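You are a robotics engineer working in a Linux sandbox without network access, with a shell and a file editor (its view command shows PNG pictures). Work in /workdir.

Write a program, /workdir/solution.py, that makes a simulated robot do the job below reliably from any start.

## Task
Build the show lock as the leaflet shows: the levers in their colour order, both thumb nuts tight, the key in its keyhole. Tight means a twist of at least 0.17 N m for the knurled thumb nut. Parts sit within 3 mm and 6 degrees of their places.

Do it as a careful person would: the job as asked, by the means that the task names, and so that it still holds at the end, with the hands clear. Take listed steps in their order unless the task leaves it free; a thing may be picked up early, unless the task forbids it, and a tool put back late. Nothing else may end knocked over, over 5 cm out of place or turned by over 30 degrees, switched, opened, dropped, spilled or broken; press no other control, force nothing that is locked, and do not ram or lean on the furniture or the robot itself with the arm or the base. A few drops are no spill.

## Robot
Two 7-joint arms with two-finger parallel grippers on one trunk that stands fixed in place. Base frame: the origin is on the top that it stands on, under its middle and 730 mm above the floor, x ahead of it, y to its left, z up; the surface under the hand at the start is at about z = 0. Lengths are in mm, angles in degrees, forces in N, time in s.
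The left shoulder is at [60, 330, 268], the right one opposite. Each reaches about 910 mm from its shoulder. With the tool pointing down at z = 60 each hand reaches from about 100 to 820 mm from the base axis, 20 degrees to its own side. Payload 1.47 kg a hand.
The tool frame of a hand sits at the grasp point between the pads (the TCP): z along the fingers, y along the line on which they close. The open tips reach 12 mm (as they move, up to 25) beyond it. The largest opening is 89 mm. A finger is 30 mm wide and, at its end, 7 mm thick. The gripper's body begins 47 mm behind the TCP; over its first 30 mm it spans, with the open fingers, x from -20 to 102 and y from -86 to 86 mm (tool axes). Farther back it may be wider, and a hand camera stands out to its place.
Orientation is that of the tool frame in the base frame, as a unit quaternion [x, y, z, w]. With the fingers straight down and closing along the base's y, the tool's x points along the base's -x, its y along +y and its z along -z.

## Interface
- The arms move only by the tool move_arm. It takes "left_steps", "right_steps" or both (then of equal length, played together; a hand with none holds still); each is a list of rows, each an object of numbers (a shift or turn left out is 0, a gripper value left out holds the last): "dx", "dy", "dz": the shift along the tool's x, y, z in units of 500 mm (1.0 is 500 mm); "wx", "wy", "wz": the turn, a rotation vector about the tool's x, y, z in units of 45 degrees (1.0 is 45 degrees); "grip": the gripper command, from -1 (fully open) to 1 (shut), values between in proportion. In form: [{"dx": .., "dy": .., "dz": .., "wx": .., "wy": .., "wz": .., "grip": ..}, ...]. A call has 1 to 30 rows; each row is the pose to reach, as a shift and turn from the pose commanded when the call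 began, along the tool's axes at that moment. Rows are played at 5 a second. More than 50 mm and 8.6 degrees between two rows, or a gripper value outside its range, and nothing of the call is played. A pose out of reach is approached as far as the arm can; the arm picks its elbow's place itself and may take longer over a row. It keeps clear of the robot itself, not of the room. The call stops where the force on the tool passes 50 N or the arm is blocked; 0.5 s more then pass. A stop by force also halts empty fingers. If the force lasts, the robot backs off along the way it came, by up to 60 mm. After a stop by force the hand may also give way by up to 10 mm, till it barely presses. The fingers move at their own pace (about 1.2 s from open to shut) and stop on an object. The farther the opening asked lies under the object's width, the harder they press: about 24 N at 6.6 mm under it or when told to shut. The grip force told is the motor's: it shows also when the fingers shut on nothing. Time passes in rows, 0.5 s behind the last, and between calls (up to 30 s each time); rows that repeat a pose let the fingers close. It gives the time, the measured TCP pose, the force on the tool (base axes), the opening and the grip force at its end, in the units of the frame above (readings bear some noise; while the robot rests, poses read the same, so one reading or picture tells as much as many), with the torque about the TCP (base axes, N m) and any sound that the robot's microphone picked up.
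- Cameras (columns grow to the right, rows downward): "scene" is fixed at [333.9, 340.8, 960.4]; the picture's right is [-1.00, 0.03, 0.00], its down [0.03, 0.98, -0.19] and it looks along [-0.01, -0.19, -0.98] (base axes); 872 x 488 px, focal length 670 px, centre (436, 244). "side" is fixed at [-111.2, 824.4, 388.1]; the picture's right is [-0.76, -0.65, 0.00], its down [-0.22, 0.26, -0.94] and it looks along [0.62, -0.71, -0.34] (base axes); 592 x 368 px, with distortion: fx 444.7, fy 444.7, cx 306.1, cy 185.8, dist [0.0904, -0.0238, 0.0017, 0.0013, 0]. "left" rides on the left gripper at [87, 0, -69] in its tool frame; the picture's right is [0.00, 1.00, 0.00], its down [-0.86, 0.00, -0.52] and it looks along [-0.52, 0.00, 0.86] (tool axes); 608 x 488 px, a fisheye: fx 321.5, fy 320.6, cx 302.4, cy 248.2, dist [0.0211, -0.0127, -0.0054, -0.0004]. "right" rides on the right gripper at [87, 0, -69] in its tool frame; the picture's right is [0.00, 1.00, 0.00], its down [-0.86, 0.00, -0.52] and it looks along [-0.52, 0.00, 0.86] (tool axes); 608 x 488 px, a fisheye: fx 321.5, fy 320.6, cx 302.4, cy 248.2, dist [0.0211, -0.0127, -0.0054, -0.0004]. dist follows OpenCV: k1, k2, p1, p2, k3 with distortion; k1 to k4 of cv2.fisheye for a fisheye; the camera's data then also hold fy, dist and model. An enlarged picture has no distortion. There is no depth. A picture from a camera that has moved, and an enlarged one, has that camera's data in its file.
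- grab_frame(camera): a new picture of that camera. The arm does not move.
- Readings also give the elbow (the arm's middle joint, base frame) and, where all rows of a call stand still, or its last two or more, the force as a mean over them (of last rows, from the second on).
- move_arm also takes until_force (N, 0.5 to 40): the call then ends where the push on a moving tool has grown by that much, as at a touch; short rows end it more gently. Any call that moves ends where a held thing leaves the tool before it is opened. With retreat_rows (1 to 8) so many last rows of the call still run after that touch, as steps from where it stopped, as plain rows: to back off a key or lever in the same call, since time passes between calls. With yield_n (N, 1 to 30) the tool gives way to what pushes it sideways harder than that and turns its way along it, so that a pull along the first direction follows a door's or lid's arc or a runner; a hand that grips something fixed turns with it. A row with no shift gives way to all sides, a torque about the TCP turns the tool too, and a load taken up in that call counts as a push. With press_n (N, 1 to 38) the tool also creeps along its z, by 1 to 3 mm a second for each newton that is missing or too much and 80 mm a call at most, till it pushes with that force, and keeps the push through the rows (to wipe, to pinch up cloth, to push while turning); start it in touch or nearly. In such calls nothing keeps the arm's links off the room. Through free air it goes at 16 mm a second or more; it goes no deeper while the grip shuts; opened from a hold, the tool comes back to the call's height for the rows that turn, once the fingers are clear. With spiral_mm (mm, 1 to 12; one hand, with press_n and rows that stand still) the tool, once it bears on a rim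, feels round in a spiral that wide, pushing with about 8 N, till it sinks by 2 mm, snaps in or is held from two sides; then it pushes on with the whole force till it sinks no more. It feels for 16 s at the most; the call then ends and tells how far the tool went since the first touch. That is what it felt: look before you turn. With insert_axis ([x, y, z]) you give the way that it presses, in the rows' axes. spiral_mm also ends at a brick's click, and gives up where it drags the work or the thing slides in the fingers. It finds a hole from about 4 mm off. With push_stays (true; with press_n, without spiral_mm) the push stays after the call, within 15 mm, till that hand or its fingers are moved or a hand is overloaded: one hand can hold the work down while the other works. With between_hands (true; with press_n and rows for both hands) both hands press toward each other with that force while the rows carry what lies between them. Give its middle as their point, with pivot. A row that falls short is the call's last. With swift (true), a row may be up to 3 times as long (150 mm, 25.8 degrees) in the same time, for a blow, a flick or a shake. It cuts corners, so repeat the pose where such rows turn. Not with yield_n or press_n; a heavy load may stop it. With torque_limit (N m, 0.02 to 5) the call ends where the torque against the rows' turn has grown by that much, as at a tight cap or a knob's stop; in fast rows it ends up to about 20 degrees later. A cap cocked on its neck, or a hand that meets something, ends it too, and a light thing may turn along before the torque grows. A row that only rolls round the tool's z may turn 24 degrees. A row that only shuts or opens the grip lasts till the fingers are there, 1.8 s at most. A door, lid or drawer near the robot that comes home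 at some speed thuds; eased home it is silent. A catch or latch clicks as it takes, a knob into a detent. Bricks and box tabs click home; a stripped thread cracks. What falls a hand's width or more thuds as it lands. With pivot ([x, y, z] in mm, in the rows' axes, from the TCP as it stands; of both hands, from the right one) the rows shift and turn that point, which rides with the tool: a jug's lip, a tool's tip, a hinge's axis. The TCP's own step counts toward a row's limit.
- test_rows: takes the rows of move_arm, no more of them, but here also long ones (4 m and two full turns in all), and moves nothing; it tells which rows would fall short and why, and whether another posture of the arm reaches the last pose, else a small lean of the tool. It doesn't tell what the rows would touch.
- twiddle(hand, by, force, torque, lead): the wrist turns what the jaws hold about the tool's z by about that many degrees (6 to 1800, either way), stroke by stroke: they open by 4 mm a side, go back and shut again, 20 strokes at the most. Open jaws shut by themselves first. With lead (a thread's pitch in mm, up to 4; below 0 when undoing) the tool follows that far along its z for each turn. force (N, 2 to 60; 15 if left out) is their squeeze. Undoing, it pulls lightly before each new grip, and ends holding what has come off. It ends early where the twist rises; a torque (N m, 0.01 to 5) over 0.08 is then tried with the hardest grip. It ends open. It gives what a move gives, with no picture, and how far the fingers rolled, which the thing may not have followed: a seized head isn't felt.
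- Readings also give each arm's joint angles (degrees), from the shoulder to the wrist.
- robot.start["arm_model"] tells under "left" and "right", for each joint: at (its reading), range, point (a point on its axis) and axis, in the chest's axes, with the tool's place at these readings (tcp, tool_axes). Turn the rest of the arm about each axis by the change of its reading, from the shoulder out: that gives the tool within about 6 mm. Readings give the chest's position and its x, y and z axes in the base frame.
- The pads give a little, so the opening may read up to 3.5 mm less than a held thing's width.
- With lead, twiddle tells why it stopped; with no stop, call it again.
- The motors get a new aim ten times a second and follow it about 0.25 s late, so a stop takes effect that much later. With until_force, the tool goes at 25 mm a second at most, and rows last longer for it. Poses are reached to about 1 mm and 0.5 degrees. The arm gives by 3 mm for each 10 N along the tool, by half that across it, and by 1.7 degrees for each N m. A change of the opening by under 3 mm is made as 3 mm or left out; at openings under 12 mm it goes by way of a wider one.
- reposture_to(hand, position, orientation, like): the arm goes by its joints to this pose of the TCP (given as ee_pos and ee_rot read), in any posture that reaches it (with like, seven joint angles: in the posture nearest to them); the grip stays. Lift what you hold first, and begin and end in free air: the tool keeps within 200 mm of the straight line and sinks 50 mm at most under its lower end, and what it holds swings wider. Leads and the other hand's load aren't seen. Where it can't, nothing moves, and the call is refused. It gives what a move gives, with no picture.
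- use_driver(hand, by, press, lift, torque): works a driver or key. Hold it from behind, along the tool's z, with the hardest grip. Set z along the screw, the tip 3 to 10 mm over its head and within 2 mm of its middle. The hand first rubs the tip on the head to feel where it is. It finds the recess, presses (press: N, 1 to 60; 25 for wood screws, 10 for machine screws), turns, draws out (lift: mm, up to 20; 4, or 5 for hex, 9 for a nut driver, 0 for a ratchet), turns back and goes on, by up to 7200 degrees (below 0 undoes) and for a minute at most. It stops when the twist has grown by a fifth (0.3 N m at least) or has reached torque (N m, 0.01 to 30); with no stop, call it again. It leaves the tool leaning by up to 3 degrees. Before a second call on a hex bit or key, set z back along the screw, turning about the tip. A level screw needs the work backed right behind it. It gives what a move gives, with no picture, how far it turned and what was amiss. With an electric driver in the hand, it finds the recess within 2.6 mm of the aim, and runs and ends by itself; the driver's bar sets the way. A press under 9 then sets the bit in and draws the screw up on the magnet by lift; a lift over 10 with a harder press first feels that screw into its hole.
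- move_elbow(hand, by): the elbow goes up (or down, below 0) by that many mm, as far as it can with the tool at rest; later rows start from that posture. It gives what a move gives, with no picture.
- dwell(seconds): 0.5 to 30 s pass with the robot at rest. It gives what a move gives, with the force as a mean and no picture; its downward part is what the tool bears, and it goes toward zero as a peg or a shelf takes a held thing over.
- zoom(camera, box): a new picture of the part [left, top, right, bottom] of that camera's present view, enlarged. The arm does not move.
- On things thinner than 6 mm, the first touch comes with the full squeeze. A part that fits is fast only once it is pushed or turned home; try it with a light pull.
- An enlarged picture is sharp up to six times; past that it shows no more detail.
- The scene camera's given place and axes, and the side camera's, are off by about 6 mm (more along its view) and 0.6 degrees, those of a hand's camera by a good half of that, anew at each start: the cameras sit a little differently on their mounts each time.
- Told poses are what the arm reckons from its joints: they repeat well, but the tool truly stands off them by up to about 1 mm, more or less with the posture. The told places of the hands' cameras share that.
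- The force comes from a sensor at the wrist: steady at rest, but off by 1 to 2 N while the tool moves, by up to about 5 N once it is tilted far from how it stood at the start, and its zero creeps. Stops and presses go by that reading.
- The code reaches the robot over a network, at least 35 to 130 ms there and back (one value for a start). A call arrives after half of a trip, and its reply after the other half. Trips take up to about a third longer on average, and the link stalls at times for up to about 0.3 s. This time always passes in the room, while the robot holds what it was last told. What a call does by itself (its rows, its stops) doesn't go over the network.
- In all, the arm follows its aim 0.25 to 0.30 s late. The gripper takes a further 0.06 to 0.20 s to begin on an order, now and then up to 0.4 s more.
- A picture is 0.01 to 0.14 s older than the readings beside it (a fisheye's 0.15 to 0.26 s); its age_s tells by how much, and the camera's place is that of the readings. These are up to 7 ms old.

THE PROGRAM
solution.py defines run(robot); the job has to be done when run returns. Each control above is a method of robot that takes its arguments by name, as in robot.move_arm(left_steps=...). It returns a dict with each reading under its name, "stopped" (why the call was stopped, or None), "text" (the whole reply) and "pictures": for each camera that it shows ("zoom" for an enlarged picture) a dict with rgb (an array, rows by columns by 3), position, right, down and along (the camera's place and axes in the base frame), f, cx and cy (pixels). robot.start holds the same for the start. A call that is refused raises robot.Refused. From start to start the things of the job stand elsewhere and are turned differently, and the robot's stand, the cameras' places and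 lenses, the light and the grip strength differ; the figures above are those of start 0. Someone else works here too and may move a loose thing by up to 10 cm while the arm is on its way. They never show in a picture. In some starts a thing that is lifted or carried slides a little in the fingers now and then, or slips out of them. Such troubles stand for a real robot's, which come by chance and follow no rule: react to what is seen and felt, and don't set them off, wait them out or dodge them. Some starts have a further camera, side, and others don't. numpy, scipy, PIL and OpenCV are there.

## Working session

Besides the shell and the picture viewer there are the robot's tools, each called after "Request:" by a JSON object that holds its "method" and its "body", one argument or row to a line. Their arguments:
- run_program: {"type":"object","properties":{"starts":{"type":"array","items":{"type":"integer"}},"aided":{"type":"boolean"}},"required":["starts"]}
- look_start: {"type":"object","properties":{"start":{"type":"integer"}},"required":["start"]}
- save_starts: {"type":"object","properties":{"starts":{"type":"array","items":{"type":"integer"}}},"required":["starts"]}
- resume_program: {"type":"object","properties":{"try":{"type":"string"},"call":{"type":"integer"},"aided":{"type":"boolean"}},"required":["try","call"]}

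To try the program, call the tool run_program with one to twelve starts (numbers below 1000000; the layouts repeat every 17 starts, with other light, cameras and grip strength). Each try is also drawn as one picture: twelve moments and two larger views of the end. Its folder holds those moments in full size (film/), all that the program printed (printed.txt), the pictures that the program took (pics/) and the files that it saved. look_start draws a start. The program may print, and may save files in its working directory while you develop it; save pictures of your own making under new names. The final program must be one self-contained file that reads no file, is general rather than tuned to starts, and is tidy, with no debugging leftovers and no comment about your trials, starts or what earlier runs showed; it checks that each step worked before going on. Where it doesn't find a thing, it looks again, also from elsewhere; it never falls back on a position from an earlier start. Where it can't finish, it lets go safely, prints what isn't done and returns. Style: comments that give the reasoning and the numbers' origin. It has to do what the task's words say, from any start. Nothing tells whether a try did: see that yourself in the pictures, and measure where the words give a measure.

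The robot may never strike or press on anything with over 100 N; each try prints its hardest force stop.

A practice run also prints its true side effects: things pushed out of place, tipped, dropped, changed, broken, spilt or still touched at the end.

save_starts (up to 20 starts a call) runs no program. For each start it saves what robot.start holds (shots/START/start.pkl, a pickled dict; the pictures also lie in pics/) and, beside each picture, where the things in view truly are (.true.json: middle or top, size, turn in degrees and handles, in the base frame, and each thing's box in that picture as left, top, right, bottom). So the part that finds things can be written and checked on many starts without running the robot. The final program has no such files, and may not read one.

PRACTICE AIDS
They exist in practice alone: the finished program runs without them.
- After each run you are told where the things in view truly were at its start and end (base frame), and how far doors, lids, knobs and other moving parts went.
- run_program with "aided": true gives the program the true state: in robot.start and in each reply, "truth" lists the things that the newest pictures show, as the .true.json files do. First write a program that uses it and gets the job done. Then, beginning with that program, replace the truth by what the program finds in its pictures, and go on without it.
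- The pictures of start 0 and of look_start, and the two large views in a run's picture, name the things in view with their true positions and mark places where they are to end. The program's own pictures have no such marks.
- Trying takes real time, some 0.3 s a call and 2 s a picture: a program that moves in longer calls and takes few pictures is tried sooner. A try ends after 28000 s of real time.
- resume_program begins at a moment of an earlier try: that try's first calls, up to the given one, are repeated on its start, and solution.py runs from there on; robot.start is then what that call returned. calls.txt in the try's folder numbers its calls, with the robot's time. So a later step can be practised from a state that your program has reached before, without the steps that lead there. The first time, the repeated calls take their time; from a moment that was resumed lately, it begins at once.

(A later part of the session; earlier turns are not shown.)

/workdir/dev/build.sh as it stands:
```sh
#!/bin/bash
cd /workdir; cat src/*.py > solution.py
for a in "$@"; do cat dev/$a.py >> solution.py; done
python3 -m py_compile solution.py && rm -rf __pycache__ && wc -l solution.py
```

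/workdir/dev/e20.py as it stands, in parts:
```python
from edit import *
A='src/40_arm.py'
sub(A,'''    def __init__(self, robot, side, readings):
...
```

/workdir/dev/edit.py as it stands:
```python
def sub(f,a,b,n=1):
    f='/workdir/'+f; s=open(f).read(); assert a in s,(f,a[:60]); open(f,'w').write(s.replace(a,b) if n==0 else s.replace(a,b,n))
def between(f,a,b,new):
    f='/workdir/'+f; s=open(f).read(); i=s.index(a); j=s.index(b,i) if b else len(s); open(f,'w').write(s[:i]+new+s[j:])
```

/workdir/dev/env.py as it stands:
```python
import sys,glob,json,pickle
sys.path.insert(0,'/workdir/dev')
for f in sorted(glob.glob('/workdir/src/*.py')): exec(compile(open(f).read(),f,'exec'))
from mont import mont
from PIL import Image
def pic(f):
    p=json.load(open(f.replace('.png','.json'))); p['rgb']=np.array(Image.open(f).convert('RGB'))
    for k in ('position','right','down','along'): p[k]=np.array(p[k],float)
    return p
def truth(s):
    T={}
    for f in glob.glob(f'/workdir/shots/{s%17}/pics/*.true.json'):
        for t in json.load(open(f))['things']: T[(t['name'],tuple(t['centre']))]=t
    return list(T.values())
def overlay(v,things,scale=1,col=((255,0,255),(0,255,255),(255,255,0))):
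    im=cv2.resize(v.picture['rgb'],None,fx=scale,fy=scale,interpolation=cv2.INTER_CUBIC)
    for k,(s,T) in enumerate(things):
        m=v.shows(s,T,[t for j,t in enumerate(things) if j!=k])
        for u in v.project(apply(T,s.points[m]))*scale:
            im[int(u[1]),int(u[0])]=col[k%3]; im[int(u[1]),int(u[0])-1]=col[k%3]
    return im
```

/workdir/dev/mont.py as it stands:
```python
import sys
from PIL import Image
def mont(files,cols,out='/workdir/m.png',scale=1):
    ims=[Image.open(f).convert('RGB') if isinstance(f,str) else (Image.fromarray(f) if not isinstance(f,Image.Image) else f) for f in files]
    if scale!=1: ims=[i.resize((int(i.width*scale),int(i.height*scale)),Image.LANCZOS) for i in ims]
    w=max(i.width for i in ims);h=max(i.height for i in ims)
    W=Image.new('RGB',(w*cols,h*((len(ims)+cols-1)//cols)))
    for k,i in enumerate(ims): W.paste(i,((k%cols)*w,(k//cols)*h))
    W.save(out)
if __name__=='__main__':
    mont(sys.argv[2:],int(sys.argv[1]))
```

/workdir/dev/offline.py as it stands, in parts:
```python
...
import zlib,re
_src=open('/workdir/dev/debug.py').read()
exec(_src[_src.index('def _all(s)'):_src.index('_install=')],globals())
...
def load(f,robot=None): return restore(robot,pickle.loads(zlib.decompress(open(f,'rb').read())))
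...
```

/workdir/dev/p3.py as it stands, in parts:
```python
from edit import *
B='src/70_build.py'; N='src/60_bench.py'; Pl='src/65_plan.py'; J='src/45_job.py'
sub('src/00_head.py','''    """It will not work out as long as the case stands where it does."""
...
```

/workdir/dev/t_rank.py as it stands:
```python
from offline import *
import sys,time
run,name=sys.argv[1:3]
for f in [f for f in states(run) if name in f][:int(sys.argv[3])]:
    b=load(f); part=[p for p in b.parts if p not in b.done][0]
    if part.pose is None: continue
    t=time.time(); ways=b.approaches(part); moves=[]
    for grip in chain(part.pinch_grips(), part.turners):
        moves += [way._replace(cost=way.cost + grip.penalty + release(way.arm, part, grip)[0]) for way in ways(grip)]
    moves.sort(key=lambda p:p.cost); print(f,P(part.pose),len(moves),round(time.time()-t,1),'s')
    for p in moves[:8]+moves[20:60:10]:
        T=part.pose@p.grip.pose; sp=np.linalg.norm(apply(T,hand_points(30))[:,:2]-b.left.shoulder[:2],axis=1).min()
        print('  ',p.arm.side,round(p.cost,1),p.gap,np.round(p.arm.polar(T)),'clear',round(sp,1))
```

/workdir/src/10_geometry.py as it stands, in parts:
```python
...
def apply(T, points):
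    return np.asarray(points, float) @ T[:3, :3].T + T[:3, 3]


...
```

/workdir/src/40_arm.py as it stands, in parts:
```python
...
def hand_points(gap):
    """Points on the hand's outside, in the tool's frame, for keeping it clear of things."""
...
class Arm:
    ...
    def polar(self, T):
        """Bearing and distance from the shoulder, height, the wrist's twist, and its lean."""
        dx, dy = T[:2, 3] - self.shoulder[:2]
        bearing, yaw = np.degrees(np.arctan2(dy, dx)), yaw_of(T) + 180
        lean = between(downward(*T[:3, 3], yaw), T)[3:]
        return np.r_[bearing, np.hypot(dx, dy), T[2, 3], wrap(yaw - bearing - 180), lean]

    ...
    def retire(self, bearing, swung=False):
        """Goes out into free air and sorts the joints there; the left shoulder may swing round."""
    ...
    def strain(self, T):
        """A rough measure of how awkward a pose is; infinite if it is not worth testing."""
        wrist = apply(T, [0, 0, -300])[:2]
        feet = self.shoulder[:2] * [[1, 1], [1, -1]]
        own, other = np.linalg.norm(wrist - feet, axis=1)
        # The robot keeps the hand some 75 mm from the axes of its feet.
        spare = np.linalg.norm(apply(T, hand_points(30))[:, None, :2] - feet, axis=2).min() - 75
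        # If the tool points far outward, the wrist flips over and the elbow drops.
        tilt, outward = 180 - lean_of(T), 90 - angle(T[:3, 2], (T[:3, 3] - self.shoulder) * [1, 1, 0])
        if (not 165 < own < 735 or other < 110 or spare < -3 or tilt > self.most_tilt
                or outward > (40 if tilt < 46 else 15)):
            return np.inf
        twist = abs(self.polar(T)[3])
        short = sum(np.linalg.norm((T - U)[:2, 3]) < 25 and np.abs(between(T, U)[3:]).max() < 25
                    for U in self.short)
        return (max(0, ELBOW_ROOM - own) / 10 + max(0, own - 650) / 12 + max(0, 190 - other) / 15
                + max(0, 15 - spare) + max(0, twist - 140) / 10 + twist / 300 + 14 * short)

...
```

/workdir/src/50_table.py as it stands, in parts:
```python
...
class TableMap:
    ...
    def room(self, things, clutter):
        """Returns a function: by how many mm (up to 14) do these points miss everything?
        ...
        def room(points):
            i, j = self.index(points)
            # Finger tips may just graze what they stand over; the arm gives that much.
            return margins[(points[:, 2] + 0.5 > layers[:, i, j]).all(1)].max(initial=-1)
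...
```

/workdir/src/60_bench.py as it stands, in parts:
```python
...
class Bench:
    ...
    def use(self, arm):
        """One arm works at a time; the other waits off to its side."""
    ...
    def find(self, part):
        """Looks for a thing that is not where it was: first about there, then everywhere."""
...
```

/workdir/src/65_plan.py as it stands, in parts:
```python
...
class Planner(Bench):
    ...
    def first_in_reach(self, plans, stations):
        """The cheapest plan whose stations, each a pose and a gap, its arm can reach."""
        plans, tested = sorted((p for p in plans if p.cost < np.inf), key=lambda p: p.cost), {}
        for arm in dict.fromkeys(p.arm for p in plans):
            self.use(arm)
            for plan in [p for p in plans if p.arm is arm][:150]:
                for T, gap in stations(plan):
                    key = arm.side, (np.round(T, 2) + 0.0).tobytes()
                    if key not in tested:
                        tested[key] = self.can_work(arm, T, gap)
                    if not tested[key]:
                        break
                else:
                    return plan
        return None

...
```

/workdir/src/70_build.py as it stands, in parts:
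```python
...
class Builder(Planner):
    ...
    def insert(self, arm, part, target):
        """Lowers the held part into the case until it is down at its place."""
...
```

Request:
{"method": "run_program", "body": {
  "starts": [116],
  "aided": true
}}

```text
start 116: the program ran to its end; ended at 77 s after 356 calls; force stops 0; side effects: none; picture: runs/028_start116/film.png
truly, at the start (base frame, mm): show lock case middle [349.0, 191.0, 31.0], turned -91.0 degrees; lock bolt middle [175.0, 236.0, 10.0], turned -14.0 degrees; red lock lever middle [474.0, 277.0, 20.0], turned 0.0 degrees; blue lock lever middle [473.0, 173.0, 20.0], turned 0.0 degrees; gold lock lever middle [472.0, 69.0, 20.0], turned 0.0 degrees; green lock lever middle [473.0, 225.0, 20.0], turned 0.0 degrees; purple lock lever middle [473.0, 121.0, 20.0], turned 0.0 degrees; pivot collar middle [309.0, 66.0, 21.0], turned -89.0 degrees; latch bar middle [226.0, 334.0, 10.0], turned -34.0 degrees; handle follower middle [161.0, 129.0, 16.0], turned -175.0 degrees; keyway sleeve middle [482.0, -10.0, 12.0], turned -59.0 degrees; clear lock cover middle [337.0, -79.0, 26.0], turned 176.0 degrees; show lock key middle [367.0, 378.0, 45.0], turned -77.0 degrees; knurled thumb nut middle [137.0, 380.0, 7.0], turned -56.0 degrees; knurled thumb nut middle [526.0, 349.0, 7.0], turned 168.0 degrees; show lock leaflet middle [638.0, 74.0, 133.0], turned -91.0 degrees
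truly, at the end (base frame, mm): show lock case middle [349.0, 191.0, 31.0], turned -91.0 degrees; lock bolt middle [175.0, 236.0, 10.0], turned -14.0 degrees; red lock lever middle [474.0, 277.0, 20.0], turned 0.0 degrees; blue lock lever middle [473.0, 173.0, 20.0], turned 0.0 degrees; gold lock lever middle [472.0, 69.0, 20.0], turned 0.0 degrees; green lock lever middle [473.0, 225.0, 20.0], turned 0.0 degrees; purple lock lever middle [473.0, 121.0, 20.0], turned 0.0 degrees; pivot collar middle [309.0, 66.0, 21.0], turned -89.0 degrees; latch bar middle [226.0, 334.0, 10.0], turned -34.0 degrees; handle follower middle [161.0, 129.0, 16.0], turned -175.0 degrees; keyway sleeve middle [482.0, -10.0, 12.0], turned -59.0 degrees; clear lock cover middle [337.0, -79.0, 26.0], turned 176.0 degrees; show lock key middle [367.0, 378.0, 45.0], turned -77.0 degrees; knurled thumb nut middle [137.0, 380.0, 7.0], turned -56.0 degrees; knurled thumb nut middle [526.0, 349.0, 7.0], turned 168.0 degrees; uncut steel key middle [474.0, -492.0, 19.0], turned -90.0 degrees
```

```bash
cd /workdir && cat runs/028_start116/probe.txt; cd dev; cat > /tmp/a.py <<'EOF'
from env import *
res=pickle.load(open('/workdir/runs/028_start116/res.pkl','rb'))
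for gap,twist,tilt,lo,T,text in res:
    if gap==33 and twist in(0,20,60,180,160):
        H=hand_points(gap); p=apply(T,H); d=np.linalg.norm(p[:,:2]-[60,330],axis=1)
        fing=H[:,2]>-45; body=(H[:,2]<=-45)&(H[:,2]>-120); 
        print(twist,tilt,lo,'fingers %.0f z%.0f'%(d[fing].min(),p[fing][d[fing].argmin(),2]),'body %.0f z%.0f'%(d[body].min(),p[body][d[body].argmin(),2]),'wrist %.0f'%d[H[:,2]<=-120].min(),text[text.find('(')+8:][:40])
EOF
cp /tmp/a.py a_tmp.py; python3 a_tmp.py; rm a_tmp.py
```

```text
gap 33 twist 0 0:174.5 10:126.5 15:109.5 20:94.0 25:92.5 30:93.0 35:93.5 40:94.0 45:94.5
gap 33 twist 10 0:174.5 10:129.5 15:109.5 20:94.5 25:91.0 30:91.5 35:92.0 40:92.5 45:93.5
gap 33 twist 20 0:174.5 10:129.5 15:105.0 20:97.0 25:94.5 30:95.0 35:95.5 40:96.0 45:97.0
gap 33 twist 40 0:174.5 10:136.0 15:119.5 20:101.5 25:101.5 30:102.0 35:102.5 40:103.0 45:103.5
gap 33 twist 60 0:174.5 10:146.0 15:129.5 20:109.5 25:105.5 30:105.5 35:106.0 40:106.0 45:106.5
gap 33 twist 90 0:174.5 10:169.5 15:161.0 20:150.0 25:141.0 30:139.5 35:137.5 40:135.5 45:133.5
gap 28 twist 0 0:174.5 10:126.0 15:109.5 20:94.0 25:92.5 30:93.0 35:93.5 40:94.0 45:94.5
gap 28 twist 10 0:174.5 10:127.5 15:109.5 20:94.5 25:91.5 30:92.0 35:92.5 40:93.0 45:94.0
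gap 28 twist 20 0:174.5 10:129.5 15:109.5 20:97.0 25:94.5 30:95.0 35:95.5 40:96.0 45:96.5
gap 28 twist 40 0:174.5 10:136.0 15:119.5 20:100.5 25:100.5 30:101.0 35:101.5 40:102.0 45:102.5
gap 28 twist 60 0:174.5 10:146.0 15:129.5 20:109.5 25:103.5 30:103.5 35:104.0 40:104.0 45:104.5
gap 28 twist 90 0:174.5 10:169.5 15:161.0 20:150.5 25:139.0 30:137.5 35:136.0 40:134.0 45:132.0
gap 33 twist 180 -25:131.5 -35:111.0 -40:101.0 -45:94.5 -50:95.0 -55:95.5
gap 33 twist 170 -25:133.0 -35:114.5 -40:104.5 -45:98.0 -50:99.0 -55:99.5
gap 33 twist 160 -25:130.5 -35:112.0 -40:103.5 -45:101.5 -50:102.0 -55:102.0
gap 33 twist 140 -25:115.0 -35:105.5 -40:105.5 -45:106.0 -50:106.0 -55:106.5
gap 33 twist 120 -25:119.5 -35:111.5 -40:114.5 -45:107.5 -50:107.5 -55:107.0
gap 28 twist 180 -25:131.5 -35:111.0 -40:101.0 -45:95.0 -50:95.5 -55:96.0
gap 28 twist 170 -25:133.0 -35:114.5 -40:104.5 -45:97.5 -50:98.5 -55:99.0
gap 28 twist 160 -25:130.5 -35:112.0 -40:103.5 -45:100.5 -50:101.0 -55:101.5
gap 28 twist 140 -25:115.0 -35:105.5 -40:104.0 -45:104.5 -50:104.5 -55:105.0
gap 28 twist 120 -25:118.5 -35:111.5 -40:114.5 -45:105.5 -50:105.0 -55:104.5
0 0 174.5 fingers 160 z1 body 119 z102 wrist 120 ow is in reach
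0 10 126.5 fingers 109 z6 body 85 z113 wrist 105  the arm would meet the robot's body; sh
0 15 109.5 fingers 90 z9 body 75 z117 wrist 100 ow is in reach
0 20 94.0 fingers 73 z11 body 67 z120 wrist 96  the arm would meet the robot's body; sh
0 25 92.5 fingers 70 z14 body 74 z123 wrist 107  the arm would meet the robot's body; sh
0 30 93.0 fingers 70 z16 body 83 z124 wrist 119  the arm would meet the robot's body; sh
0 35 93.5 fingers 69 z18 body 91 z124 wrist 131  the arm would meet the robot's body; sh
0 40 94.0 fingers 69 z20 body 100 z124 wrist 143  the arm would meet the robot's body; sh
0 45 94.5 fingers 68 z22 body 109 z123 wrist 155  the arm would meet the robot's body; sh
20 0 174.5 fingers 153 z41 body 114 z102 wrist 124 ow is in reach
20 10 129.5 fingers 105 z6 body 83 z113 wrist 109 ow is in reach
20 15 105.0 fingers 79 z9 body 66 z117 wrist 96  the arm would meet the robot's body; sh
20 20 97.0 fingers 69 z11 body 65 z120 wrist 99  the arm would meet the robot's body; sh
20 25 94.5 fingers 65 z14 body 71 z123 wrist 108  the arm would meet the robot's body; sh
20 30 95.0 fingers 64 z16 body 79 z124 wrist 120  the arm would meet the robot's body; sh
20 35 95.5 fingers 64 z18 body 88 z124 wrist 132  the arm would meet the robot's body; sh
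20 40 96.0 fingers 63 z20 body 97 z124 wrist 143  the arm would meet the robot's body; sh
20 45 97.0 fingers 64 z22 body 106 z123 wrist 155  the arm would meet the robot's body; sh
60 0 174.5 fingers 124 z67 body 123 z73 wrist 122 ow is in reach
60 10 146.0 fingers 102 z69 body 100 z78 wrist 114  joint 4 at its end (1 is at the shoulde
60 15 129.5 fingers 90 z69 body 86 z80 wrist 105 ow is in reach
60 20 109.5 fingers 76 z68 body 70 z81 wrist 94 ow is in reach
60 25 105.5 fingers 73 z17 body 70 z81 wrist 99  the arm would meet the robot's body; sh
60 30 105.5 fingers 72 z19 body 73 z81 wrist 108  the arm would meet the robot's body; sh
60 35 106.0 fingers 72 z20 body 77 z80 wrist 118  the arm would meet the robot's body; sh
60 40 106.0 fingers 72 z21 body 81 z79 wrist 127  the arm would meet the robot's body; sh
60 45 106.5 fingers 72 z22 body 85 z77 wrist 137  the arm would meet the robot's body; sh
180 -25 131.5 fingers 109 z14 body 64 z134 wrist 146  the arm would meet the robot's body; sh
180 -35 111.0 fingers 86 z18 body 63 z144 wrist 149  the arm would meet the robot's body; sh
180 -40 101.0 fingers 75 z20 body 63 z148 wrist 150  the arm would meet the robot's body; sh
180 -45 94.5 fingers 68 z22 body 67 z150 wrist 155  the arm would meet the robot's body; sh
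180 -50 95.0 fingers 68 z24 body 78 z151 wrist 166  the arm would meet the robot's body; sh
180 -55 95.5 fingers 69 z26 body 89 z151 wrist 176  the arm would meet the robot's body; sh
160 -25 130.5 fingers 101 z14 body 60 z134 wrist 144  the arm would meet the robot's body; sh
160 -35 112.0 fingers 80 z18 body 59 z144 wrist 148  the arm would meet the robot's body; sh
160 -40 103.5 fingers 71 z20 body 61 z148 wrist 151  the arm would meet the robot's body; sh
160 -45 101.5 fingers 68 z22 body 69 z150 wrist 159  the arm would meet the robot's body; sh
160 -50 102.0 fingers 68 z24 body 80 z151 wrist 170  the arm would meet the robot's body; sh
160 -55 102.0 fingers 68 z26 body 91 z151 wrist 180  the arm would meet the robot's body; sh
```

```bash
cd /workdir/dev && grep "travel left" ../runs/026_start116/log.txt | awk -F'[][]' '{split($2,a,"c"); if (a[2]>585 && a[2]<1310) print}' | cut -c1-130 | tail -8; cat > /tmp/e4.py <<'EOF'
import sys; sys.path.insert(0,'/workdir/dev')
from edit import *
A='src/40_arm.py'
sub(A,'''        # The robot keeps the hand some 75 mm from the axes of its feet.
        spare = np.linalg.norm(apply(T, hand_points(30))[:, None, :2] - feet, axis=2).min() - 75
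''','''        # The robot keeps its hands 66 to 80 mm from the axes of its feet.
        spare = np.linalg.norm(apply(T, hand_points(30))[:, None, :2] - feet, axis=2).min() - 66
''')
sub(A,'spare < -3','spare < 0')
sub(A,'max(0, 15 - spare)','max(0, 24 - spare)')
sub('src/65_plan.py','''            self.use(arm)
            for plan in [p for p in plans if p.arm is arm][:150]:
''','''            self.use(arm)
            own = [p for p in plans if p.arm is arm]
            bearing, distance = arm.polar(stations(own[0])[0][0])[:2]
            if distance < 150:
                # The shoulder bulges to its right. Coming from that side, it leaves the hand most room.
                arm.retire(bearing - 20)
            for plan in own[:150]:
''')
EOF
python3 /tmp/e4.py; cd ..; dev/build.sh debug; cp -r src keep/src_029; cd dev; python3 t_rank.py 026_start116 nut 1 | head -4
```

```text
[1107s c1028] travel left [ 55. 400. 330.   0.] J [-150.   46.  122.  113.  -37.   94.   34.] elbow [-81. 465. 493.]
[1142s c1158] travel left [ 55. 400. 330.  -0.] J [-59. -16.   4. 116.   1.  79.  -1.] elbow [ 48. 305. 564.]
[1159s c1182] travel left [ 55. 400. 330.  -0.] J [-149.   45.  122.  113.  -38.   94.   34.] elbow [-79. 464. 494.]
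[1182s c1282] travel left [ 36. 161. 188.   4.] J [-44. -74.   7. 171.   7.  83.  -3.] elbow [-126.  139.  401.]
[1191s c1290] travel left [ 62. 153. 121.  29.] J [-71. -44.  -2. 170.   6.  73.  17.] elbow [  4. 176. 517.]
[1200s c1295] travel left [ 55. 400. 330.   0.] J [-58. -16.   2. 116.   1.  79.  -0.] elbow [ 47. 305. 564.]
[1208s c1302] travel left [ 55. 400. 330.  -0.] J [-149.   45.  122.  113.  -38.   94.   34.] elbow [-80. 465. 493.]
[1218s c1307] travel left [ 35. 129. 137.   5.] J [-47. -44.  10. 167.   6.  82.  -3.] elbow [-49. 201. 514.]
2399 solution.py
/workdir/runs/026_start116/state_602_nut.pkl (136.9,380.1,0.0 y2.2 l0.1) 46 0.7 s
   left 21.3 33.0 [ 34. 101.  30.   6.  -0. -25.  -0.] clear 75.9
   left 23.8 33.0 [ 32. 100.  30. -12.   0. -25.  -0.] clear 74.1
   left 25.3 33.0 [ 34. 101.  33.   6.   0. -35.  -0.] clear 73.5
```

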